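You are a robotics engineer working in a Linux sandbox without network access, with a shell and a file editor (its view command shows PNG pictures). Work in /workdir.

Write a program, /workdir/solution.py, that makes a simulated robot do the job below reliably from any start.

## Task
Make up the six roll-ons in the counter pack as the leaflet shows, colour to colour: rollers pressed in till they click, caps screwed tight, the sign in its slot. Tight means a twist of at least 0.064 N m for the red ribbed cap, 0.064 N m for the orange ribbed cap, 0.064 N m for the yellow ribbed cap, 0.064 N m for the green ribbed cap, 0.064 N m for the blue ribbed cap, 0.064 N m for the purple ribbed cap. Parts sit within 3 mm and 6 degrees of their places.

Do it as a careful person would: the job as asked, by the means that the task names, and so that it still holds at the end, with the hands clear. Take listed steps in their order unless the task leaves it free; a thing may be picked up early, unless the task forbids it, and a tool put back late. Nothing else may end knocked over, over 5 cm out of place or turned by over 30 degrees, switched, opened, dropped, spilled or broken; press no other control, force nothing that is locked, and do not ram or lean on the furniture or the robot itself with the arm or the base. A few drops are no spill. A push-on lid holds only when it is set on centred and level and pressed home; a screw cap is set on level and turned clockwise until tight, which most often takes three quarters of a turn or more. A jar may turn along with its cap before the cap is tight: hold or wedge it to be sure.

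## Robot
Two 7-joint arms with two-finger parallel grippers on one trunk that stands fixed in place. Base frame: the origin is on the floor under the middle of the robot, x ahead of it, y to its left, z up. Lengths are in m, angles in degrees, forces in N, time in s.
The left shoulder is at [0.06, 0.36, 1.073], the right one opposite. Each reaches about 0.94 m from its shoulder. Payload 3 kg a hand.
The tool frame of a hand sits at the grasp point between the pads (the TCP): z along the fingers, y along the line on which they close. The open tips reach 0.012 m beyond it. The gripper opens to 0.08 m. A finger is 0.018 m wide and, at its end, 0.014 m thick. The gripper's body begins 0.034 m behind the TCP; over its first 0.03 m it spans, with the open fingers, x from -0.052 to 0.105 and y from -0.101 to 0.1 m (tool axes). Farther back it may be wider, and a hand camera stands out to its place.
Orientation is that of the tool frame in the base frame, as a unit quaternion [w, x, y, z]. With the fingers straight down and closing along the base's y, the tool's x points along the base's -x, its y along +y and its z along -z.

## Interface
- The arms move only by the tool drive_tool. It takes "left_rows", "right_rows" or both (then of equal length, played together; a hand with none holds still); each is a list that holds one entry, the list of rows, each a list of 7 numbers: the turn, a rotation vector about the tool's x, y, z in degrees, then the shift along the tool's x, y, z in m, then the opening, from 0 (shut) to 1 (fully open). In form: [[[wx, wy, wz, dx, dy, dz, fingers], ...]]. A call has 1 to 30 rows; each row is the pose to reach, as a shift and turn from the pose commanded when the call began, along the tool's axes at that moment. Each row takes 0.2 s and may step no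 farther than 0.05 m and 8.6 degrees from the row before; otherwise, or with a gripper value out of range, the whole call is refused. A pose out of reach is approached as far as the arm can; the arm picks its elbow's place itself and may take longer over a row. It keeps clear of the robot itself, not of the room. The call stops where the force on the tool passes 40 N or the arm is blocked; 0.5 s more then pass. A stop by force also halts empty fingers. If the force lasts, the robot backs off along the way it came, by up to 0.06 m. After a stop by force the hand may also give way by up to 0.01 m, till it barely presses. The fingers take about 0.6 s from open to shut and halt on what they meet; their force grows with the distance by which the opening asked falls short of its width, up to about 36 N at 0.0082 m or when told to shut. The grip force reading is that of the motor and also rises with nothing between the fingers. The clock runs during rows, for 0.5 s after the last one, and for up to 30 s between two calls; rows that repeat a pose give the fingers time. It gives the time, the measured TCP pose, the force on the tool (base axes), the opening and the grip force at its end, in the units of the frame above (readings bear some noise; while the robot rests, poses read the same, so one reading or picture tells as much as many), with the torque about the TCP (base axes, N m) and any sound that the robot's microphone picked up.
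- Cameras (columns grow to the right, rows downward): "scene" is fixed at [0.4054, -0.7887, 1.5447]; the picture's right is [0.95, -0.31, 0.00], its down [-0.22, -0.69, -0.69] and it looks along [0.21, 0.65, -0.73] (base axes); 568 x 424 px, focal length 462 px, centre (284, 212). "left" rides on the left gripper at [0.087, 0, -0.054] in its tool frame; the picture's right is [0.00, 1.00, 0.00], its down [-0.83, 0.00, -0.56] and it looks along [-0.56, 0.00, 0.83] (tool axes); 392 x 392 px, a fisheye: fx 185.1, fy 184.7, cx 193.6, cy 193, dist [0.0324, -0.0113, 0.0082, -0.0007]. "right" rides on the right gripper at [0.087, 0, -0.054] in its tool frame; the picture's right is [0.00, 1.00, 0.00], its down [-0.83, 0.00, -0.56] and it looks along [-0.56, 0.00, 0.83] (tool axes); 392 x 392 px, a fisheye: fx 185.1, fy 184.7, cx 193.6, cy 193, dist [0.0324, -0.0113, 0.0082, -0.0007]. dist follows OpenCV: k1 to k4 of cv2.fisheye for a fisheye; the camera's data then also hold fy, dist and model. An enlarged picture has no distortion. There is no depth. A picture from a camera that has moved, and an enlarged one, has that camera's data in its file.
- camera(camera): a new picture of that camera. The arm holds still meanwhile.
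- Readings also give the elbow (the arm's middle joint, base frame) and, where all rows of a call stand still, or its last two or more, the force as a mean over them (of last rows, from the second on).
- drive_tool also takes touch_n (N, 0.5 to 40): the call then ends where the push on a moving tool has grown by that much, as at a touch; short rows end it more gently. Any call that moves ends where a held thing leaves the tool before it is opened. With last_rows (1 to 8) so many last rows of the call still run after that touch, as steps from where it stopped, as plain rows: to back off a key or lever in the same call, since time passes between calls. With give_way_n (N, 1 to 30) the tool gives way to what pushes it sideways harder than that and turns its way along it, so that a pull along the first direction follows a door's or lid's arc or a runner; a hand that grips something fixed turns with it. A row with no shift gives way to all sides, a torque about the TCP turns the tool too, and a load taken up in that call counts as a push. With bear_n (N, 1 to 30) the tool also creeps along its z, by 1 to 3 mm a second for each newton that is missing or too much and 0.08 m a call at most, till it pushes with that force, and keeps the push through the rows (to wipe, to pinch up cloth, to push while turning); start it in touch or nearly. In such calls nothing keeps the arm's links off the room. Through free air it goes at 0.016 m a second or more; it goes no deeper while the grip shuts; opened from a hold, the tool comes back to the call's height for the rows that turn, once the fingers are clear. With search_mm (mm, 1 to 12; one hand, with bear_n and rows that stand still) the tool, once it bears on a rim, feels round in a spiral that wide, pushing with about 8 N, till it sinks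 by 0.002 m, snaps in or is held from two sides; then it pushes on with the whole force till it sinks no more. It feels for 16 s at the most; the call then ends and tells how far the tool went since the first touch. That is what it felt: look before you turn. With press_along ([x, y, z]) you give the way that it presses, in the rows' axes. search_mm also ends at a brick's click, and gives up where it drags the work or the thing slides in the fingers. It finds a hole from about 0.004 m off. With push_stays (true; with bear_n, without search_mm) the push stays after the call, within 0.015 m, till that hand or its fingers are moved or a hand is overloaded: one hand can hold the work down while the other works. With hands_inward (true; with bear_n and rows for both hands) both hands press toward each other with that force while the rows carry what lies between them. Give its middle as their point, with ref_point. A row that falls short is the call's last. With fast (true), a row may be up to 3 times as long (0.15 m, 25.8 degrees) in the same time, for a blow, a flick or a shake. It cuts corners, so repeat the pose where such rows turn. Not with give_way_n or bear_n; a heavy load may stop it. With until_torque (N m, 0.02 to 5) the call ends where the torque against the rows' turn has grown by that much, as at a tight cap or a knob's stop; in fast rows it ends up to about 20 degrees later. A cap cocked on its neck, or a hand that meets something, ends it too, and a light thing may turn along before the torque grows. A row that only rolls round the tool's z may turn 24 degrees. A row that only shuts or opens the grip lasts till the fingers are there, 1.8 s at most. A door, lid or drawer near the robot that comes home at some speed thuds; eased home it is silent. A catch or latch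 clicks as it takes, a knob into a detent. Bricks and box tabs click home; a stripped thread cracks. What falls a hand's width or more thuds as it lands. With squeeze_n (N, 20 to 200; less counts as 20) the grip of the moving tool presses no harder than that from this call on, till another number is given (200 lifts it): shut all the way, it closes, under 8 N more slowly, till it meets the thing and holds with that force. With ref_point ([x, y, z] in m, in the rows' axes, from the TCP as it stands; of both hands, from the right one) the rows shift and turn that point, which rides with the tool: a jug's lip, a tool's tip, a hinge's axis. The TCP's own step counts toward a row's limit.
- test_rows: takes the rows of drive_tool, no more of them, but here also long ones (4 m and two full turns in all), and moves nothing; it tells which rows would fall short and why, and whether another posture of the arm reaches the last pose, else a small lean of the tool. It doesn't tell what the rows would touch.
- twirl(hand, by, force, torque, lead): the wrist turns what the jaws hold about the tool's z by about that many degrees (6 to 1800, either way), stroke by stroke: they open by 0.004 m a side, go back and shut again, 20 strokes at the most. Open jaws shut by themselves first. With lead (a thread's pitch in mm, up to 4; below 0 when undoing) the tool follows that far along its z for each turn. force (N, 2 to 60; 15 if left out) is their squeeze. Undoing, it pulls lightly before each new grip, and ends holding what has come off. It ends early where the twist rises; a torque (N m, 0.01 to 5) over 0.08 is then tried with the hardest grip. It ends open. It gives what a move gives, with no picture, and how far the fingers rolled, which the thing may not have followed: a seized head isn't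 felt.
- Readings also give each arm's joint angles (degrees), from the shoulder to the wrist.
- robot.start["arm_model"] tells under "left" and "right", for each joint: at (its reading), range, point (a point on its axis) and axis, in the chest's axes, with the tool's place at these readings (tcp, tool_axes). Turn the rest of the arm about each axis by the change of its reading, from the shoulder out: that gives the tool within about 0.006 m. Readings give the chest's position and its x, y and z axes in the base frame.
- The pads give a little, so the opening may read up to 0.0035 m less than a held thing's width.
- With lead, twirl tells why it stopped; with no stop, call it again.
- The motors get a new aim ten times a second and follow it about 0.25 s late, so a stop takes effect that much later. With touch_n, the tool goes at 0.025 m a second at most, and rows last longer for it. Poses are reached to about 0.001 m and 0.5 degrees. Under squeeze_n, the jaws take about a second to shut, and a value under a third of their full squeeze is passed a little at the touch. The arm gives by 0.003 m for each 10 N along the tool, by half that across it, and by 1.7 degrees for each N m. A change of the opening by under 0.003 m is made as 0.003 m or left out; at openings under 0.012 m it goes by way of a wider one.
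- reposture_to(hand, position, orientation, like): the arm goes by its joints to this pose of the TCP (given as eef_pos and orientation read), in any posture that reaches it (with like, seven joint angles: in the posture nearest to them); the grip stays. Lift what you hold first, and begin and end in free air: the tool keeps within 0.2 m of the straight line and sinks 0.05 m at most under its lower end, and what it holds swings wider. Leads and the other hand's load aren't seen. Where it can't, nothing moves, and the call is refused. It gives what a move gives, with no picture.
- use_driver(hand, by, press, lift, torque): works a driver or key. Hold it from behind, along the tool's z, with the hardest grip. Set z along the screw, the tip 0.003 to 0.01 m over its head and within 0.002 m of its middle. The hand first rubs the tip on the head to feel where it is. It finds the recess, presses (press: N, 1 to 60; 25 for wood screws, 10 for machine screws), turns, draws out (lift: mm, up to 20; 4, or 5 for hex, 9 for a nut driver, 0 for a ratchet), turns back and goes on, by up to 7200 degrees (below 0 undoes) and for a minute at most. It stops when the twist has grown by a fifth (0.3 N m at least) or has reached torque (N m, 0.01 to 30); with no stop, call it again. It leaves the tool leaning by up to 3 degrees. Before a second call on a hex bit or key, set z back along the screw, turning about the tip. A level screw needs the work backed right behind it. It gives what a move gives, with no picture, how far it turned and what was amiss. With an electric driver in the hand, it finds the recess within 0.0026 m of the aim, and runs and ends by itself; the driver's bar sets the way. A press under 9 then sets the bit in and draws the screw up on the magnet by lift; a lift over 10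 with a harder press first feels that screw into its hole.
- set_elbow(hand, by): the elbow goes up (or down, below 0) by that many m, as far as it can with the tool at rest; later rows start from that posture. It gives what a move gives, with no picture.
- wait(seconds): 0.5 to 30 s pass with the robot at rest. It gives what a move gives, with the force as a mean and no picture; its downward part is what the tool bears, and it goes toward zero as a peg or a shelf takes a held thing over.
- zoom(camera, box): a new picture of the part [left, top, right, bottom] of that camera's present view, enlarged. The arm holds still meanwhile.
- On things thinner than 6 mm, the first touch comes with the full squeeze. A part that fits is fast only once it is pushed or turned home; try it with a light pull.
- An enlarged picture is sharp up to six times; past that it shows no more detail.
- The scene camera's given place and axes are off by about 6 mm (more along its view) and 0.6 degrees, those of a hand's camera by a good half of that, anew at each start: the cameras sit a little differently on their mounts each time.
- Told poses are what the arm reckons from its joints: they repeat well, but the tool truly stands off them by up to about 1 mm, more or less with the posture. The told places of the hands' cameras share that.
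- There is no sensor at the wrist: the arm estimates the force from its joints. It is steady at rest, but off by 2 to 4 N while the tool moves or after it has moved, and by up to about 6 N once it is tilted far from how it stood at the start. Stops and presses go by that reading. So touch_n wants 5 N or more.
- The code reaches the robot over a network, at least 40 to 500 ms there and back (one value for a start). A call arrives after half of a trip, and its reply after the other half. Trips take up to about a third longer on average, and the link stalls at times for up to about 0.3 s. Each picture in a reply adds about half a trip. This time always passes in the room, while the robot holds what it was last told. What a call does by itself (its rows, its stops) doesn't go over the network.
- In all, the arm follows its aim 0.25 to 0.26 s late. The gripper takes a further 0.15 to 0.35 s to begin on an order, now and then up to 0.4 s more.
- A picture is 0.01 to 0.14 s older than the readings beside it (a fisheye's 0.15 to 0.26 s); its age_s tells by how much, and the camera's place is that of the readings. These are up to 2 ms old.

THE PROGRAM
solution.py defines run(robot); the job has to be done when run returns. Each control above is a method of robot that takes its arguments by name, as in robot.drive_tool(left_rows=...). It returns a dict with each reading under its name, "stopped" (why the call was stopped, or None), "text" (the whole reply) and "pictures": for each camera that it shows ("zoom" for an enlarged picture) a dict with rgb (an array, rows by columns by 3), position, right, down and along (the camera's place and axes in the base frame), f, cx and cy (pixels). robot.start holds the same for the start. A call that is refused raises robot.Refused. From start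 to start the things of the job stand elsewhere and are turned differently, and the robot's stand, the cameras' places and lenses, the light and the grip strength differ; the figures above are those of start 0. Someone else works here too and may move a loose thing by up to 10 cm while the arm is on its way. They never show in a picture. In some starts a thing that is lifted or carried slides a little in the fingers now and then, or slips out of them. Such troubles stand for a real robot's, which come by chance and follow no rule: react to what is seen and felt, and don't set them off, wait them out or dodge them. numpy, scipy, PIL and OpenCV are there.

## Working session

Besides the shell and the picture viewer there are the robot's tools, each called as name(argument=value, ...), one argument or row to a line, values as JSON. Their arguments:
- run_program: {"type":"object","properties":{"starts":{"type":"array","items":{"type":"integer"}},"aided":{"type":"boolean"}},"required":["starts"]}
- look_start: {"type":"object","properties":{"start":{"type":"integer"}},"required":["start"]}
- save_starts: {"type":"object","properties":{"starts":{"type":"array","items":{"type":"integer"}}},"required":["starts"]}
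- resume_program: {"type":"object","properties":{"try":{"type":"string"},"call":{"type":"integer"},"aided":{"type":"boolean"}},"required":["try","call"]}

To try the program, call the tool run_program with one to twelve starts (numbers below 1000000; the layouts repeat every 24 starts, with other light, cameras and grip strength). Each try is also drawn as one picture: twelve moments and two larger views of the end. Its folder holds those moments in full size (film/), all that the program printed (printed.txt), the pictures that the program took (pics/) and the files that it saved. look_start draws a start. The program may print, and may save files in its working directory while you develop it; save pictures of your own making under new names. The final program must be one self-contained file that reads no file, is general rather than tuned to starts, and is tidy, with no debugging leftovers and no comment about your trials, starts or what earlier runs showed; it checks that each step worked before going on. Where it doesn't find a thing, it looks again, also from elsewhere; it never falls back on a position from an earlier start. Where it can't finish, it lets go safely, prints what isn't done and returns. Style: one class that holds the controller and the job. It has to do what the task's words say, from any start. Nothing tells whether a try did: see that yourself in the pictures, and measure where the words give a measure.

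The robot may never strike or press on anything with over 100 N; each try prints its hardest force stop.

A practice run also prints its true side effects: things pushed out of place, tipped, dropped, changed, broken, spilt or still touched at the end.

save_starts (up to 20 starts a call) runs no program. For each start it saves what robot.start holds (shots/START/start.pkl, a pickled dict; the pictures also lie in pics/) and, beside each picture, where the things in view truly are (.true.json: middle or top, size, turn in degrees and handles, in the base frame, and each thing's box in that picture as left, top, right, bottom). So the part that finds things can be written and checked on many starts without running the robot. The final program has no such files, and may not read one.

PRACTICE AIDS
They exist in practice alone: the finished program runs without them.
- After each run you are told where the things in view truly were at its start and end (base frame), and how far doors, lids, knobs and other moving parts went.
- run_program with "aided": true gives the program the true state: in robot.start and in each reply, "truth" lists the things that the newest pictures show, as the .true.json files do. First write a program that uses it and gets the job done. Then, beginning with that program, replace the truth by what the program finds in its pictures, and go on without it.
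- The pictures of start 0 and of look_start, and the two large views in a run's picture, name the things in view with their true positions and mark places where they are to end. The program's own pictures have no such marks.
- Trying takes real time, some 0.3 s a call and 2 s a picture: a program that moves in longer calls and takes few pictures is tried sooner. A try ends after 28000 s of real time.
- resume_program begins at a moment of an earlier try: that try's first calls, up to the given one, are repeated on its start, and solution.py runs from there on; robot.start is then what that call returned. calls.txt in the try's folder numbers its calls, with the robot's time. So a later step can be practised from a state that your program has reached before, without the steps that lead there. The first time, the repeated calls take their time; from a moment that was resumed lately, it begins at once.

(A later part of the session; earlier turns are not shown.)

```bash
cd /workdir; ls; ls src dev; wc -l src/*.py dev/*.py
```

```text
dev
pics
runs
shots
solution.py
src
start0
tmp
dev:
ba.py
data.py
e1.py
e10.py
e2.py
e3.py
e4.py
e5.py
e6.py
e7.py
e8.py
e9.py
fm.py
lib.py
mk.sh
off.py
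sheet.py
t1.py
t10.py
t2.py
t3.py
t4.py
t5.py
t6.py
t7.py
t8.py
t9.py
tools.py

src:
1_head.py
2_find.py
  278 src/1_head.py
  177 src/2_find.py
   51 dev/ba.py
   17 dev/data.py
   37 dev/e1.py
   17 dev/e10.py
   38 dev/e2.py
   27 dev/e3.py
   32 dev/e4.py
   22 dev/e5.py
   28 dev/e6.py
   20 dev/e7.py
   27 dev/e8.py
   18 dev/e9.py
   20 dev/fm.py
   76 dev/lib.py
   18 dev/off.py
   21 dev/sheet.py
   14 dev/t1.py
   17 dev/t10.py
   19 dev/t2.py
   20 dev/t3.py
   15 dev/t4.py
   14 dev/t5.py
   14 dev/t6.py
   11 dev/t7.py
   19 dev/t8.py
   16 dev/t9.py
   27 dev/tools.py
 1110 total
```

```bash
cd /workdir; cat src/1_head.py
```

```text
"""Makes up six roll-ons in a counter pack: bottles, roller plugs, screw caps, sign."""
from types import SimpleNamespace as Record

import cv2
import numpy as np
from scipy.ndimage import map_coordinates, percentile_filter
from scipy.optimize import least_squares
from scipy.spatial.transform import Rotation

MM = 0.001
UP = np.array([0.0, 0.0, 1.0])
SIDE = {"left": 1, "right": -1}
OTHER = {"left": "right", "right": "left"}
TABLE = 0.74

# Picture labels. The six colours come first, in the order of the pack's holes.
COLOURS = ("red", "orange", "yellow", "green", "blue", "purple")
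HUE_LIMITS = (8, 36, 80, 180, 245, 315)
WHITE, BLACK, GREY, CLOTH, UNSEEN = range(6, 11)
CREAM = np.array([1.0, 0.96, 0.86])

# The pack, in its own frame: the origin is the middle of its top.
PACK_TOP, PACK_FLOOR = 0.77, 0.746
PACK_HALF = np.array([95, 62, 15]) * MM
HOLES = np.array([[x, y, 0] for y in (14, -36) for x in (-62, 0, 62)]) * MM
RING_RADIUS = 18.3 * MM
SLOT = np.array([0, 49, 0]) * MM
SIGN_HALF = np.array([75, 1.5, 57.5]) * MM
SIGN_DOTS = np.array([[19.6 * (i - 2.5), 0, -4.2] for i in range(6)]) * MM

# Trays and what is fixed on them (x of the middle, half sizes, height of the top), in the tray's frame.
TRAY_HALF, TRAY_FLOOR, TRAY_RIM = np.array([140, 130]) * MM, 0.746, 0.750
FITTINGS = {"left": [(0.014, 0.017, 0.095, 0.766), (-0.051, 0.017, 0.095, 0.766), (0.095, 0.012, 0.085, 0.762)],
            "right": [(-0.018, 0.012, 0.085, 0.758), (-0.070, 0.012, 0.085, 0.758)]}
LEAFLET_HALF, LEAFLET_SLOPE = 0.215, 55

# Round parts: (height, radius) in mm from the middle, upward as they are assembled.
PROFILES = {
    "bottle": [(-32, 9.6), (18.5, 9.9), (21.5, 7.1), (32, 7.0)],
    "plug": [(-10.4, 4.3), (-9.6, 5), (-2.1, 5), (-2, 7.2), (6.5, 7.2), (8.5, 5.2), (10.2, 2.5)],
    "cap": [(-14, 10.5), (13.2, 10.5), (14, 9.8)],
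}

# Plan views of the table: corner, cell size and number of cells.
PLAN_CORNER, CELL, PLAN_SIZE = np.array([0.44, -0.74]), 2 * MM, (330, 760)
LEVER = 0.1  # Fits count an angle as the arc it makes at this radius.

CAMERA_PLACE = np.array([0.0866, 0, -0.0537])
CAMERA_AXES = np.array([[0, 1, 0], [-0.8268, 0, -0.5625], [-0.5625, 0, 0.8268]]).T


def unit(v):
    return v / np.linalg.norm(v, axis=-1, keepdims=True)


def turn(axis, degrees):
    """Matrix of a turn about the axis 'x', 'y' or 'z'."""
    return Rotation.from_euler(axis, degrees, degrees=True).as_matrix()


def tool_axes(yaw, pitch=0, roll=0):
    """Fingers down, camera looking along the yaw; a positive pitch lowers the camera."""
    return turn("z", yaw) @ np.diag([-1.0, 1, -1]) @ turn("y", -pitch) @ turn("x", roll)


def frame_about(axis):
    """Right-handed axes whose third is the given one."""
    first = unit(np.cross(np.eye(3)[np.argmin(abs(axis))], axis))
    return np.column_stack([first, np.cross(axis, first), axis])


def circle(count):
    angle = np.arange(count) * 2 * np.pi / count
    return np.column_stack([np.cos(angle), np.sin(angle), np.zeros(count)])


def lattice(*ranges):
    return np.stack(np.meshgrid(*ranges, indexing="ij"), -1).reshape(-1, len(ranges))


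def signed_distance(mask):
    """Distance in pixels from the mask's edge, negative inside."""
    mask = mask.astype(np.uint8)
    outside, inside = (cv2.distanceTransform(m, cv2.DIST_L2, 5) for m in (1 - mask, mask))
    return np.clip(np.where(mask, 0.5 - inside, outside - 0.5), -1e3, 1e3)


def make_shape(profile, step=0.1):
    """A body of revolution: its distance table, points on its skin and points within."""
    height, radius = np.array(profile, float).T
    along, across = np.mgrid[-45:45:step, 0:25:step]
    solid = (along >= height[0]) & (along <= height[-1]) & (across <= np.interp(along, height, radius))
    rings = np.union1d(height, np.linspace(height[0], height[-1], 12))
    skin = [circle(24) * np.interp(h, height, radius) + h * UP for h in rings]
    core = [circle(5) * (np.interp(h, height, radius) - 2) + h * UP
            for h in np.linspace(height[0] + 2, height[-1] - 3, 6)]
    return Record(table=signed_distance(solid) * step * MM, step=step * MM, half=-height[0] * MM,
                  radius=radius.max() * MM, skin=np.vstack(skin) * MM, core=np.vstack(core) * MM)


SHAPES = {kind: make_shape(profile) for kind, profile in PROFILES.items()}


def part_distance(part, points):
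    """Signed distance of points from a round part."""
    shape, offset = SHAPES[part.kind], points - part.centre
    along = offset @ part.axis
    across = np.sqrt(np.maximum((offset ** 2).sum(-1) - along ** 2, 0))
    row, column = np.clip(along, -0.044, 0.044), np.minimum(across, 0.024)
    near = shape.table[np.rint((row + 0.045) / shape.step).astype(int), np.rint(column / shape.step).astype(int)]
    return near + np.hypot(along - row, across - column)


def outline(part, eye):
    """Points of a round part that lie on its silhouette as seen from the eye."""
    points = SHAPES[part.kind].skin @ frame_about(part.axis).T + part.centre
    reach = np.array([1, 2, 3.5, 5, 8, 12, 17, 24, 33]) * MM
    rays = points[:, None] + np.r_[-reach, reach][:, None] * unit(points - eye)[:, None]
    return points[part_distance(part, rays).min(1) > -0.15 * MM]


def project(shot, points):
    """Pixel (column, row) and depth of points."""
    local = (points - shot.eye) @ shot.axes
    depth = np.maximum(local[..., 2], 0.005)
    return shot.centre + shot.f * local[..., :2] / depth[..., None], depth


def on_level(shot, pixels, height):
    """Where the rays through these pixels meet a level plane."""
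    rays = np.c_[(pixels - shot.centre) / shot.f, np.ones(len(pixels))] @ shot.axes.T
    return shot.eye + rays * (height - shot.eye[2]) / np.minimum(rays[:, 2:], -1e-3)


def lookup(shot, image, points, outside):
    """The image's value at each point."""
    pixel = np.floor(project(shot, points)[0]).astype(int)
    within = ((pixel >= 2) & (pixel < len(image) - 2)).all(-1)
    pixel[~within] = 0
    values = image[pixel[..., 1], pixel[..., 0]]
    values[~within] = outside
    return values


def classify(rgb, white, scale):
    """Label of each pixel, given the camera's white and the picture's pixels per metre."""
    smooth = cv2.GaussianBlur(rgb.astype(np.float32), (0, 0), 0.8) / white.astype(np.float32)
    hue, saturation, value = cv2.split(cv2.cvtColor(smooth, cv2.COLOR_RGB2HSV))
    red, green, blue = cv2.split(smooth)
    cloth = 2 * green - red - blue > 0.17 * value
    vivid = (saturation > 0.4) & (saturation * value > 0.1)
    ground = cv2.resize(np.where(cloth, 0.62 * value, value), (20, 20), interpolation=cv2.INTER_AREA)
    ground = percentile_filter(ground, 45, size=int(np.clip(0.09 * scale * 20 / len(rgb), 5, 19)))
    bright = value / (cv2.resize(cv2.GaussianBlur(ground, (0, 0), 1), value.shape) + 0.01)
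    span = 2 * int(min(5 * MM * scale, 25)) + 1
    peak = cv2.dilate(np.where(cloth | vivid, 0, bright), np.ones((span, span)))
    labels = np.select([vivid, cloth, (peak > 1.7) & (bright > 0.58 * peak), bright < 0.72],
                       [np.digitize(hue, HUE_LIMITS) % 6, CLOTH, WHITE, BLACK], GREY)
    return labels.astype(np.uint8)


def edge_gap(shot, label, points):
    """How far (m) points seem to lie outside the patches that bear a label."""
    if label not in shot.gaps:
        mask = cv2.morphologyEx((shot.labels == label).astype(np.uint8), cv2.MORPH_CLOSE, np.ones((3, 3)))
        contours = cv2.findContours(mask, cv2.RETR_EXTERNAL, cv2.CHAIN_APPROX_SIMPLE)[0]
        filled = cv2.drawContours(np.zeros_like(mask), [c for c in contours if cv2.contourArea(c) > 20], -1, 1, -1)
        shot.gaps[label] = cv2.GaussianBlur(signed_distance(filled), (0, 0), 0.8)
    pixel, depth = project(shot, points)
    return map_coordinates(shot.gaps[label], pixel.T[::-1] - 0.5, order=1, mode="nearest") * depth / shot.f


def settle(residuals, start, tolerance):
    """Robust least squares; the parameters are scaled like metres."""
    return least_squares(residuals, start, loss="cauchy", f_scale=tolerance, x_scale=MM,
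                         xtol=1e-4, ftol=1e-4, max_nfev=12).x


def hand_boxes(width):
    """The hand as boxes in its tool frame: (middles, half sizes, axes); the fingers come first."""
    y = width / MM / 2
    rows = [(0, side * (y + a), z, *half, 0) for a, z, half in
            ((7, 2.5, (9, 7, 9.5)), (14.5, -11, (9.5, 5.5, 4)), (18, -24.5, (10.5, 7.5, 9.5))) for side in (1, -1)]
    rows += [(0, 0, -42, 20.5, 102, 8, 0), (0, 0, -60, 24.5, 102, 10, 0), (0, 0, -89, 32, 102, 19, 0),
             (-40.5, 0, -62.5, 11.5, 16, 17.5, 0), (92.5, 0, -64.5, 12.5, 13, 12.5, -34),
             (58, 0, -82, 30, 5, 5, -20), (0, 0, -160, 48, 95, 52, 0)]
    rows = np.array(rows, float)
    return rows[:, :3] * MM, rows[:, 3:6] * MM, turn("y", rows[:, 6])


def hand_corners(width):
    middles, halves, axes = hand_boxes(width)
    return middles[:, None] + (lattice(*[(-1, 1)] * 3) * halves[:, None]) @ axes.transpose(0, 2, 1)


def develop(shot, mount, white):
    """Gives a picture its corrected camera and its labels, with the hand blanked out."""
    shot.eye, shot.axes = remounted(shot, mount).eye, remounted(shot, mount).axes
    shot.labels, shot.gaps = classify(shot.rgb, white, shot.scale), {}
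    blank = np.zeros_like(shot.labels)
    for corners in hand_corners(shot.width)[:7]:
        pixels = project(shot, corners @ shot.tool.axes.T + shot.tool.place)[0]
        cv2.fillConvexPoly(blank, cv2.convexHull(np.rint(pixels).astype(np.int32)), 1)
    span = 2 * int(0.008 * shot.f) + 1
    shot.labels[cv2.dilate(blank, np.ones((span, span))) > 0] = UNSEEN


def remounted(shot, mount):
    """The shot's camera, moved from its told place by a shift and a small turn."""
    return Record(**{**vars(shot), "eye": shot.told_eye + shot.told_axes @ mount[:3],
                     "axes": shot.told_axes @ Rotation.from_rotvec(mount[3:] / LEVER).as_matrix()})


def plan_view(shots, height):
    """For each cell of a level plane, the share of the pictures that show each label there."""
    counts = np.zeros((PLAN_SIZE[0] * PLAN_SIZE[1], UNSEEN + 1), np.float32)
    for shot in shots:
        lens = np.array([[shot.f, 0, shot.centre[0] - 0.5], [0, shot.f, shot.centre[1] - 0.5], [0, 0, 1]])
        plane = np.column_stack([(0, CELL, 0), (CELL, 0, 0), np.r_[PLAN_CORNER, height] - shot.eye])
        labels = cv2.warpPerspective(shot.labels, lens @ shot.axes.T @ plane, PLAN_SIZE[::-1], borderValue=UNSEEN,
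                                     flags=cv2.INTER_NEAREST | cv2.WARP_INVERSE_MAP).ravel()
        seen = np.flatnonzero(labels != UNSEEN)
        counts[seen, labels[seen]] += 1
    return (counts / np.maximum(counts.sum(1, keepdims=True), 2)).reshape(*PLAN_SIZE, -1)


def match(plan, points, layers, xs, ys, yaws):
    """The pose (x, y, yaw) at which points meet the highest values in their layers of a plan."""
    for _ in range(3):
        middles, best = lattice(xs, ys), (-np.inf,)
        for yaw in yaws:
            cells = np.rint((middles[:, None] + (points @ turn("z", yaw).T)[:, :2] - PLAN_CORNER) / CELL).astype(int)
            cells = np.clip(cells, 0, np.array(PLAN_SIZE) - 1)
            scores = plan[cells[..., 0], cells[..., 1], layers].mean(1)
            best = max(best, (scores.max(), *middles[scores.argmax()], yaw))
        xs, ys, yaws = (middle + (old[1] - old[0]) * np.arange(-1, 1.1, 1 / 3)
                        for middle, old in zip(best[1:], (xs, ys, yaws)))
    return best[0], np.array(best[1:])


def level_pose(x, y, yaw, height):
    return Record(place=np.array([x, y, height]), axes=turn("z", yaw), yaw=yaw)


def placed(pose, points):
    return points @ pose.axes.T + pose.place


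def ring_gaps(shot, pack):
    """How far the rims of the pack's coloured rings are off in a picture; zero where unseen."""
    rims = placed(pack, HOLES[:, None] + RING_RADIUS * circle(24))
    gaps = np.array([edge_gap(shot, colour, rim) for colour, rim in enumerate(rims)])
    return gaps.ravel(), lookup(shot, shot.labels, rims, UNSEEN).ravel() != UNSEEN


def fit_pack(pack, shots, mount=None):
    """Fits the pack's pose to its rings, and the camera's mount too if one is given.

    Returns the pose, the mount and, for each picture, the share of the rims that fit.
    """
    def gaps(x):
        pose = level_pose(x[0], x[1], np.degrees(x[2] / LEVER), PACK_TOP + (0 if mount is None else x[3]))
        return pose, [ring_gaps(shot if mount is None else remounted(shot, x[4:]), pose) for shot in shots]

    x = np.r_[pack.place[:2], np.radians(pack.yaw) * LEVER, [] if mount is None else np.r_[0, mount]]
    for tolerance in (4, 1, 0.3):
        seen = np.concatenate([visible for _, visible in gaps(x)[1]])
        x = settle(lambda x: np.concatenate([gap for gap, _ in gaps(x)[1]]) * seen, x, tolerance * MM)
    pose, views = gaps(x)
    return pose, x[4:], np.array([(abs(gap[seen]) < 0.8 * MM).sum() / max(seen.sum(), 40) for gap, seen in views])


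def find_pack(shots):
    rings = (HOLES[:, None] + 0.015 * circle(8)).reshape(-1, 3)
    plan = cv2.GaussianBlur(plan_view(shots, PACK_TOP)[..., :6].copy(), (0, 0), 1.5)
    score, pose = match(plan, rings, np.repeat(range(6), 8), np.arange(0.52, 0.95, 0.008),
                        np.arange(-0.35, 0.5, 0.008), np.arange(-180, 180, 8))
    return level_pose(*pose, PACK_TOP) if score > 0.15 else None
```

```bash
cd /workdir; cat src/2_find.py
```

```text
def border(half_x, half_y, step):
    """Points on the sides of a level rectangle."""
    xs, ys = (np.linspace(-half, half, 2 + int(2 * half / step)) for half in (half_x, half_y))
    return np.vstack([lattice(xs, [-half_y, half_y], [0]), lattice([-half_x, half_x], ys, [0])])


def find_furniture(shots):
    """The trays, the foot of the leaflet and the table's outline."""
    cloth = plan_view(shots, 0.745)[..., CLOTH]
    plan = cv2.GaussianBlur(np.dstack([cloth < 0.25, cloth > 0.25]).astype(np.float32), (0, 0), 1.5)
    inner, outer = (border(*(TRAY_HALF + margin), 0.02) for margin in (-0.003, 0.003))
    rim, layers = np.vstack([inner, outer]), np.repeat([0, 1], [len(inner), len(outer)])
    trays = {}
    for hand, side in SIDE.items():
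        pose = match(plan, rim, layers, np.arange(0.62, 0.85, 0.006), side * np.arange(0.02, 0.6, 0.006),
                     np.arange(-30, 31, 3))[1]
        trays[hand] = level_pose(*pose, 0)
    foot = lattice([0.005], np.linspace(-0.2, 0.2, 21), [0])
    ends = lattice([0.02, 0.04, 0.06], [-1, 1], [0])
    inner = np.vstack([foot, ends * [1, LEAFLET_HALF - 0.01, 0]])
    outer = np.vstack([foot - [0.01, 0, 0], ends * [1, LEAFLET_HALF + 0.01, 0]])
    pose = match(plan, np.vstack([inner, outer]), np.repeat([0, 1], len(inner)), np.arange(0.86, 1.03, 0.006),
                 np.arange(-0.3, 0.5, 0.008), np.arange(-30, 31, 3))[1]
    rows, columns = ((cloth > 0.5).mean(axis) > 0.2 for axis in (1, 0))
    front = PLAN_CORNER[0] + CELL * rows.argmax()
    sides = PLAN_CORNER[1] + CELL * np.flatnonzero(columns)[[0, -1]]
    return Record(trays=trays, leaflet=level_pose(*pose, TABLE), front=front, sides=sides)


def in_view(shot, points, sign=None):
    """Which points are in the picture, hidden neither by the fingers nor by the sign."""
    seen = lookup(shot, shot.labels, points, UNSEEN) != UNSEEN
    return seen if sign is None else seen & ~behind_sign(shot.eye, points, sign)


def behind_sign(eye, points, sign):
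    eye, points = (eye - sign.place) @ sign.axes, (points - sign.place) @ sign.axes
    crossing = eye + (points - eye) * (eye[1] / (eye[1] - points[..., 1:2] + 1e-9))
    return (eye[1] * points[..., 1] < 0) & (abs(crossing[..., ::2]) < SIGN_HALF[::2] + 2 * MM).all(-1)


def nudged(pose, x):
    """A pose after a shift and a small turn, both along its own axes."""
    return Record(place=pose.place + pose.axes @ x[:3],
                  axes=pose.axes @ Rotation.from_rotvec(x[3:] / LEVER).as_matrix())


def fit_sign(sign, shots, free, tolerances=(4, 1.5, 0.5)):
    """Fits the sign to its dots and its outline; free holds the ways it can move as rows."""
    dots = SIGN_DOTS[:, None] + 7 * MM * circle(10)[:, [0, 2, 1]]
    edge = border(SIGN_HALF[0], SIGN_HALF[2], 0.012)[:, [0, 2, 1]]
    edge = edge[edge[:, 2] > -0.035]
    for tolerance in tolerances:
        marks = []
        for shot in shots:
            facing = unit((shot.eye - sign.place) @ sign.axes)[1]
            if abs(facing) > 0.12:
                face = np.array([-np.sign(facing), 1, 1]), np.array([0, np.sign(facing) * SIGN_HALF[1], 0])
                marks += [(shot, colour, dot * face[0] + face[1]) for colour, dot in enumerate(dots)]
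                marks.append((shot, BLACK, edge - face[1] * (edge[:, 2:] > 0.055)))
        marks = [(shot, label, points[in_view(shot, placed(sign, points))]) for shot, label, points in marks]
        marks = [mark for mark in marks if len(mark[2])]
        if not marks:
            return sign, 0

        def gaps(x):
            pose = nudged(sign, x @ free)
            return np.concatenate([edge_gap(shot, label, placed(pose, points)) for shot, label, points in marks])

        x = settle(gaps, np.zeros(len(free)), tolerance * MM)
        sign, misfit = nudged(sign, x @ free), abs(gaps(x))
    return sign, np.mean(misfit < MM)


def find_sign(shots, tray):
    """The sign in its holder, where it can lean a little either way."""
    foot = placed(tray, np.array([FITTINGS["left"][2][0], 0, 0.748]))
    sign = Record(place=foot + SIGN_HALF[2] * UP, axes=turn("z", tray.yaw - 90))
    free = np.eye(6)[[0, 1, 3, 5]]
    free[2, 1] = -SIGN_HALF[2] / LEVER
    sign, quality = fit_sign(sign, shots, free)
    return sign if quality > 0.3 else None


def label_of(part):
    return WHITE if part.kind == "plug" else part.colour


def coverage(shots, label, points, sign):
    """Share of the sightings of each set of points that bear the label."""
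    hits = total = 0
    for shot in shots:
        seen = in_view(shot, points, sign)
        hits = hits + (seen & (lookup(shot, shot.labels, points, UNSEEN) == label)).sum(-1)
        total = total + seen.sum(-1)
    return hits / np.maximum(total, points.shape[-2] * min(len(shots), 2) * 0.6)


def fit_part(part, shots, sign=None, tolerances=(3, 1.2, 0.5), stiffness=0.02):
    """Fits a round part to its silhouettes and rates the fit from 0 to 1."""
    label, shape = label_of(part), SHAPES[part.kind]
    part = Record(**{**vars(part), "quality": 0})
    for tolerance in tolerances:
        views = [(shot, outline(part, shot.eye)) for shot in shots]
        views = [(shot, points[in_view(shot, points, sign)] - part.centre) for shot, points in views]
        views = [view for view in views if len(view[1]) > 5]
        if not views:
            return part
        sideways = frame_about(part.axis)[:, :2] / shape.half

        def gaps(x):
            tilt = Rotation.from_rotvec(sideways @ x[3:]).as_matrix()
            found = [edge_gap(shot, label, part.centre + x[:3] + points @ tilt.T) for shot, points in views]
            return np.concatenate(found + [stiffness * x])

        x = settle(gaps, np.zeros(5), tolerance * MM)
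        misfit = gaps(x)[:-5]
        part.centre, part.axis = part.centre + x[:3], Rotation.from_rotvec(sideways @ x[3:]).apply(part.axis)
    core = shape.core @ frame_about(part.axis).T + part.centre
    part.quality = np.mean(1 / (1 + (misfit / MM) ** 2)) * coverage(shots, label, core, sign) ** 0.5
    return part


def flipped(part):
    return Record(**{**vars(part), "axis": -part.axis})


def showing(shots, point):
    return [shot for shot in shots if in_view(shot, point[None])[0]]


def find_near(kind, colour, point, shots, sign, spread=0.006):
    """The best pose of a part near a point, from a wide choice of attitudes."""
    part, shape, shots = Record(kind=kind, colour=colour), SHAPES[kind], showing(shots, point)
    axes = np.vstack([UP] + [unit(circle(count) + rise * UP) for count, rise in ((6, 1.7), (12, 0.45), (16, 0))])
    cores = np.array([shape.core[::2] @ frame_about(axis).T for axis in axes])
    for shifts in (lattice(*[(-1, 0, 1)] * 3) * step for step in (1.5 * spread, spread, spread / 2)):
        points = point + shifts[:, None, None] + cores
        scores = coverage(shots, label_of(part), points, sign) + np.zeros(points.shape[:2])
        scores -= 50 * np.maximum(TABLE + MM - points[..., 2].min(-1), 0)
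        shift, attitude = np.unravel_index(scores.argmax(), scores.shape)
        point = point + shifts[shift]
    part.centre, part.axis, part.quality = point, axes[attitude], 0
    if scores.max() < 0.45:
        return part
    part = fit_part(part, shots, sign)
    if kind == "cap":
        return part
    return max(part, fit_part(flipped(part), shots, sign), key=lambda found: found.quality)


def find_parts(kind, colour, shots, sign, wanted):
    """All parts of a kind and colour at points that pass the test, the likeliest first."""
    label = label_of(Record(kind=kind, colour=colour))
    seeds = []
    for shot in shots:
        _, _, stats, middles = cv2.connectedComponentsWithStats((shot.labels == label).astype(np.uint8))
        area = stats[1:, cv2.CC_STAT_AREA] / (shot.scale * MM) ** 2
        middles = middles[1:][(area > 50) & (area < (700 if kind == "plug" else 3000))] + 0.5
        seeds += [on_level(shot, middles, height) for height in (0.749, 0.757, 0.766, 0.778)]
    seeds = np.vstack(seeds)
    seeds = seeds[wanted(seeds)]
    scores = coverage(shots, label, seeds[:, None] + circle(5) * SHAPES[kind].radius / 2, sign)
    parts = []
    for _ in range(16 if kind == "plug" else 5):
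        if not len(seeds) or scores.max() < 0.45:
            break
        seed = seeds[scores.argmax()]
        part = find_near(kind, colour, seed, shots, sign, SHAPES[kind].half / 3)
        scores[np.linalg.norm(seeds - seed, axis=1) < 0.012] = 0
        if part.quality > 0.3:
            scores[part_distance(part, seeds) < 3 * MM] = 0
            if all(part_distance(other, part.centre) > 0 for other in parts):
                parts.append(part)
    return sorted(parts, key=lambda part: -part.quality)
```

```bash
cd /workdir; cat dev/lib.py dev/off.py dev/data.py dev/t4.py dev/t9.py dev/t10.py dev/e8.py dev/mk.sh dev/sheet.py
```

```text
import numpy as np, cv2, json, pickle
from scipy.spatial.transform import Rotation as Rot
np.set_printoptions(precision=4,suppress=True,linewidth=200)
DOWN=np.diag([-1.,1,-1])
def rz(d): return Rot.from_euler('z',d,degrees=True).as_matrix()
def ry(d): return Rot.from_euler('y',d,degrees=True).as_matrix()
def rx(d): return Rot.from_euler('x',d,degrees=True).as_matrix()
def ori(yaw=0,pitch=0,roll=0):
    "pitch>0: fingers point away from the camera side (camera down)"
    return rz(yaw)@DOWN@ry(-pitch)@rx(roll)
def quat(R):
    x,y,z,w=Rot.from_matrix(R).as_quat(); return [float(w),float(x),float(y),float(z)]
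def project(p,X):
    X=np.asarray(X,float); d=X-p['position']; x,y,z=d@p['right'],d@p['down'],d@p['along']
    if p.get('model')=='fisheye':
        r=np.hypot(x,y)+1e-12; t=np.arctan2(r,z); k=p['dist']
        td=t*(1+k[0]*t**2+k[1]*t**4+k[2]*t**6+k[3]*t**8)
        return np.stack([p['cx']+p['f']*td*x/r,p['cy']+p['fy']*td*y/r],-1)
    return np.stack([p['cx']+p['f']*x/z,p['cy']+p['f']*y/z],-1)
class Dev:
    def __init__(s,robot):
        s.r=robot; s.st=dict(robot.start); s.open={h:min(1,s.st.get(h+'_opening',.08)/.08) for h in('left','right')}
        s.truth=s.st.get('truth'); s.n=0; s.pics=[]
        s.scene=robot.start['pictures'].get('scene')
    def call(s,name,show=False,**k):
        r=getattr(s.r,name)(**k); s.n+=1
        s.st.update({a:b for a,b in r.items() if a!='pictures'})
        if r.get('truth'): s.truth=r['truth']
        if show or r.get('stopped'):
            keep=[l for l in r['text'].split('\n') if not any(w in l for w in('chest','elbow','joint','orientation','stops so far'))]
            h=k.get('hand') or ('left' if 'left_rows' in k else 'right')
            both='left_rows' in k and 'right_rows' in k
            o='right_' if h=='left' else 'left_'
            print('[%d %s]'%(s.n,show if isinstance(show,str) else name),' | '.join(l.replace(h+'_','') for l in keep if both or not l.startswith(o)))
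        return r
    def pose(s,h):
        w,x,y,z=s.st[h+'_orientation']
        return np.array(s.st[h+'_eef_pos']),Rot.from_quat([x,y,z,w]).as_matrix()
    def path(s,h,pts,step=.048,turn=8.3):
        p,R=s.pose(h); out=[]; o=s.open[h]
        for w in pts:
            p1=p if w[0] is None else np.array(w[0],float); R1=R if len(w)<2 or w[1] is None else w[1]
            o=o if len(w)<3 or w[2] is None else w[2]
            rv=Rot.from_matrix(R.T@R1).as_rotvec()
            n=max(1,int(np.ceil(max(np.linalg.norm(p1-p)/step,np.degrees(np.linalg.norm(rv))/turn))))
            for i in range(1,n+1): out.append((p+(p1-p)*i/n,R@Rot.from_rotvec(rv*i/n).as_matrix(),o))
            p,R=p1,R1
        return out
    def rows(s,h,path):
        p,R=s.pose(h)
        return [[*map(float,Rot.from_matrix(R.T@b).as_rotvec(degrees=True)),*map(float,R.T@(a-p)),float(o)] for a,b,o in path]
    def move(s,h,*pts,step=.048,turn=8.3,show=False,**k):
        path=s.path(h,pts,step,turn)
        for i in range(0,len(path),30):
            r=s.call('drive_tool',show=show,**{h+'_rows':[s.rows(h,path[i:i+30])]},**k)
            s.open[h]=path[i:i+30][-1][2]
            if r['stopped']: break
        return r
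    def rel(s,h,rows,show=False,**k):
        s.open[h]=rows[-1][6]
        return s.call('drive_tool',show=show,**{h+'_rows':[[[float(v) for v in r] for r in rows]]},**k)
    def grip(s,h,o,**k): return s.rel(h,[[0,0,0,0,0,0,o]],**k)
    def cam(s,h):
        if h=='scene':
            if s.scene is None: s.scene=s.call('camera',camera='scene')['pictures']['scene']
            return s.scene
        p,R=s.pose(h)
        return dict(position=p+R@[.087,0,-.054],right=R@[0,1,0],down=R@[-.827,0,-.5623],along=R@[-.5623,0,.827],f=185.1,fy=184.7,cx=193.6,cy=193,dist=[0.0324,-0.0113,0.0082,-0.0007],model='fisheye')
    def zoom(s,c,X,half):
        p=s.cam(c); u,v=project(p,X); w=p['f']*half/np.linalg.norm(np.array(X)-p['position'])
        W,H=(568,424) if c=='scene' else (392,392)
        box=[max(0,u-w),max(0,v-w*H/W),min(W,u+w),min(H,v+w*H/W)]
        r=s.call('zoom',camera=c,box=[int(round(b)) for b in box]); pic=r['pictures']['zoom']
        return pic
    def thing(s,name,i=0):
        return [t for t in s.truth if name in t['name']][i]
import sys,time,pickle,os
from data import dataset,save,hcat,vcat,ortho
import glob
exec(''.join(open(f).read() for f in sorted(glob.glob('/workdir/src/*.py'))))
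np.set_printoptions(precision=2,suppress=True,linewidth=200)
PAL=np.array([[0,0,255],[0,128,255],[0,255,255],[0,200,0],[255,60,0],[200,0,160],[255,255,255],[0,0,0],[110,110,110],[150,190,150],[255,0,255]],np.uint8)
def mk(l):
    p=l['pic']; U,_,V=np.linalg.svd(np.stack([p['right'],p['down'],p['along']],1)); e=np.array(p['position'])
    return Record(hand=l['hand'],tag=l['tag'],rgb=p['rgb'],told_eye=e,told_axes=U@V,f=p['f'],centre=np.array([p['cx'],p['cy']]),scale=p['f']/((l['at']-e)@p['along']),tool=Record(place=l['pose'][0],axes=l['pose'][1]),width=l['opening'])
def get(s):
    L,T,S=dataset(s); P=[mk(l) for l in L]; C=pickle.load(open(f'/workdir/tmp/cal{s}.pkl','rb'))
    for p in P: develop(p,*C[p.hand][:2])
    return P,T,C
def pic(p): return dict(rgb=p.rgb,position=p.eye,right=p.axes[:,0],down=p.axes[:,1],along=p.axes[:,2],f=p.f,cx=p.centre[0],cy=p.centre[1])
def pmap(f,a):
    from multiprocessing import Pool
    cv2.setNumThreads(1)
    with Pool(2) as p: return p.map(f,a,1)
from tools import *
def rdir(s): return [d for d in glob.glob(f'/workdir/runs/0[12][089]_start{s}') if os.path.basename(d)[:3] in('018','019','020')][0]
def dataset(s,tags=('tile','pack','finger')):
    d=rdir(s); D=pickle.load(open(d+'/cal.pkl','rb')); T={}
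    for l in D['log']:
        for t in l['truth']:
            k=[k for k in T if k[0]==t['name'] and np.linalg.norm(np.array(k[1])-t['centre'])<.006]
            if not k: T[(t['name'],tuple(t['centre']))]=t
    for l,f in zip(D['log'],sorted(glob.glob(d+'/pics/*zoom.png'))): l['file']=f
    L=[l for l in D['log'] if l['tag'] in tags]
    for l in L: l['pic']['rgb']=cv2.imread(l['file'])[:,:,::-1].copy()
    return L,list(T.values()),D['start']
COL=['red','orange','yellow','green','blue','purple']
HOLES=np.array([[-.062,.014,0],[0,.014,0],[.062,.014,0],[-.062,-.036,0],[0,-.036,0],[.062,-.036,0]])
def samp(p,X):
    u=project(p,X).reshape(-1,2); ok=(u>1).all(1)&(u<390).all(1); u=u[ok].astype(int)
    return p['rgb'][u[:,1],u[:,0]].astype(float)
from off import *
def one(s):
    L,T,S=dataset(s); P=[mk(l) for l in L]; t0=time.time(); pk=[t for t in T if 'pack' in t['name']][0]
    for p in P: develop(p,np.zeros(6),np.full(3,190.))
    pack=find_pack([p for p in P if p.tag=='tile' and p.hand=='left']); C={}; o=f'{s} {(pack.place-pk["centre"])[:2]*1e3} {pack.yaw-pk["yaw"]:.0f}'
    for h in SIDE:
        Q=[p for p in P if p.tag=='pack' and p.hand==h]
        X=placed(pack,lattice([-.031,.031],[-.04,-.01,.02],[0]))
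        w=np.nanmedian(np.vstack([lookup(p,p.rgb.astype(float),X,np.nan) for p in Q]),0)/CREAM
        for p in Q: develop(p,np.zeros(6),w)
        Q2=[p for i,p in enumerate([p for p in P if p.tag=='tile' and p.hand==h]) if i%6 and ring_gaps(p,pack)[1].sum()>60]; [develop(p,np.zeros(6),w) for p in Q2]; pose,m,q=fit_pack(pack,Q+Q2*3,np.zeros(6)); C[h]=(m,w,pose)
        o+=f' |{(pose.place-pk["centre"]-[0,0,.015])*1e3} {(pose.yaw-pk["yaw"]+180)%360-180:.1f} m{m[:3]*1e3} q{q.min():.2f}'
    pickle.dump(C,open(f'/workdir/tmp/cal{s}.pkl','wb')); return o+' t%.0f'%(time.time()-t0)
np.set_printoptions(precision=1)
print('\n'.join(pmap(one,range(24))))
from off import *
def one(s):
    P,T,C=get(s); Tl=[p for i,p in enumerate([p for p in P if p.tag=='tile'])]; t0=time.time()
    F=find_furniture(Tl); sign=find_sign([p for p in Tl if p.hand=='left'],F.trays['left']); t=[t for t in T if 'sign' in t['name']][0]
    o=f"{s} fr{F.front:.3f} lf{F.leaflet.place[:2]}"+(' NO SIGN' if sign is None else f" sign {(sign.place-t['centre'])*1e3} {np.degrees(np.arctan2(sign.axes[1,0],sign.axes[0,0]))-t['yaw']:.1f} {np.degrees(np.arccos(sign.axes[2,2]))-t['tilt']:.1f}")
    pack=C['left'][2]
    def wanted(X):
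        return (X[:,0]>F.front-.01)&(X[:,0]<1.05)&(X[:,1]>F.sides[0])&(X[:,1]<F.sides[1])&~(abs((X-pack.place)@pack.axes)[:,:2]<PACK_HALF[:2]).all(1)&~(((X-F.leaflet.place)@F.leaflet.axes)[:,0]>0)|((X[:,0]>.85)&(X[:,0]<1.05)&(abs((X-F.leaflet.place)@F.leaflet.axes)[:,1]>.22))
    R={}
    for kind in SHAPES:
        for c in ([None] if kind=='plug' else range(6)):
            R[kind,c]=find_parts(kind,c,Tl,sign,wanted)
    pickle.dump((F,sign,pack,R),open(f'/workdir/tmp/sc{s}.pkl','wb'))
    return o+' t%.0f'%(time.time()-t0)
np.set_printoptions(precision=2)
print('\n'.join(pmap(one,eval(sys.argv[1]))))
from off import *
np.set_printoptions(precision=1)
E={k:[] for k in SHAPES}
for s in eval(sys.argv[1]):
    F,sign,pack,R=pickle.load(open(f'/workdir/tmp/sc{s}.pkl','rb')); L,T,S=dataset(s,()); o=f'{s}:'
    for (k,c),ps in R.items():
        if k=='plug':
            o+=' P'+','.join('%d'%(p.quality*100) for p in ps); tt=[t for t in T if 'plug' in t['name']]
        else:
            o+=' '+k[0]+','.join('%d'%(p.quality*100) for p in ps); tt=[t for t in T if COLOURS[c] in t['name'] and k in t['name']]
        for t in tt:
            if not ps: o+='!none'; continue
            p=min(ps[:6],key=lambda p:np.linalg.norm(p.centre-t['centre'])) if k=='plug' else ps[0]
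            e=(p.centre-t['centre'])*1e3; dt=np.degrees(np.arccos(p.axis[2]))-t['tilt']; E[k].append([*e,e@p.axis,dt])
            if np.linalg.norm(e)>3 or abs(dt)>12: o+=f'!{e}{dt:.0f}'
    print(o)
for k in E: print(k,np.median(E[k],0),np.median(np.abs(E[k]),0))
def aim(cam,X):
    v=np.array(X)-cam; yaw=np.degrees(np.arctan2(v[1],v[0])); tau=np.degrees(np.arctan2(np.hypot(v[0],v[1]),-v[2]))
    return yaw,tau-34
def run(robot):
    d=Dev(robot); log=[]
    pk=np.array(d.thing('pack')['centre'])+[0,0,.015]
    def shot(h,X,half,tag):
        p=d.zoom(h,X,half); del p['rgb']; log.append(dict(hand=h,tag=tag,pic=p,n=d.n,pose=d.pose(h),opening=d.st[h+'_opening'],truth=d.truth,at=X,joints=d.st[h+'_joint angles']))
    park={'left':[.45,.45,1.08],'right':[.45,-.45,1.08]}
    for h in park: d.move(h,(park[h],DOWN))
    for h,sg in (('left',1),('right',-1)):
        for x,y in ((.70,.12),(.55,.33),(.79,.55),(.90,.30)):
            cam=np.array([x,sg*y,1.15]); yaw,pitch=aim(cam,[.74,sg*.33,.75])
            if sg*yaw>100: yaw-=sg*360
            R=ori(yaw,pitch)
            d.move(h,(cam-R@[.087,0,-.054],R,1))
            for ty in (.10,.33,.56):
                for tx in (.63,.85): shot(h,[tx,sg*ty,.75],.14,'tile')
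        for yaw,pitch,z in ((180,0,.93),(135,20,.95),(90,-25,.93),(90,25,.97),(45,0,.92),(0,25,.97),(0,-20,.93),(-45,0,.93)):
            R=ori(-sg*yaw,pitch); P=np.r_[pk[:2],z]+R@[-.087,0,.054]*[1,1,0]-rz(-sg*yaw)@[(z-.72)*np.tan(np.radians(pitch+24)),0,0]
            P[0]=min(P[0],.78)
            sh=np.array([.06,sg*.36,P[2]]); v=P-sh
            if np.linalg.norm(v)>.74: P=sh+v*.74/np.linalg.norm(v)
            d.move(h,(P,R,1)); shot(h,pk,.11,'pack')
        d.move(h,([.6,sg*.2,1.0],ori(0,-20),.3)); d.grip(h,.3); p,R=d.pose(h); shot(h,p+R@[0,0,.003],.028,'finger')
        d.move(h,(park[h],DOWN,1))
    pickle.dump(dict(log=log,start={k:v for k,v in robot.start.items() if k!='pictures'}),open('cal.pkl','wb'))
#!/bin/bash
cat /workdir/dev/lib.py "$@" > /workdir/solution.py
import sys,glob,cv2,numpy as np,os
def sheet(fs,out='/workdir/tmp/a.png',cols=4,size=392):
    ims=[]
    for f in fs:
        i=cv2.imread(f) if isinstance(f,str) else f
        k=size/max(i.shape[:2]); i=cv2.resize(i,None,fx=k,fy=k,interpolation=cv2.INTER_AREA)
        c=np.zeros((size,size,3),np.uint8); c[:i.shape[0],:i.shape[1]]=i[:size,:size]
        if isinstance(f,str): cv2.putText(c,os.path.basename(f)[:-4],(3,12),0,.4,(255,0,255),1)
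        ims.append(c)
    while len(ims)%cols: ims.append(np.zeros_like(ims[0]))
    cv2.imwrite(out,np.vstack([np.hstack(ims[i:i+cols]) for i in range(0,len(ims),cols)]))
if __name__=='__main__':
    run=sys.argv[1]
    d=sorted(glob.glob('/workdir/runs/*'))[-1] if run=='last' else sorted(glob.glob(f'/workdir/runs/{run}*'))[0]
    fs=[f for f in sorted(glob.glob(d+'/pics/*.png')) if not os.path.basename(f).startswith('000')]
    if len(sys.argv)>2 and sys.argv[2]!='all':
        ids=[]
        for a in sys.argv[2].split(','):
            ids+=list(range(int(a.split('-')[0]),int(a.split('-')[-1])+1))
        fs=[f for f in fs if int(os.path.basename(f).split('_')[0]) in ids]
    sheet(fs,cols=int(sys.argv[3]) if len(sys.argv)>3 else 4,size=int(sys.argv[4]) if len(sys.argv)>4 else 392)
```

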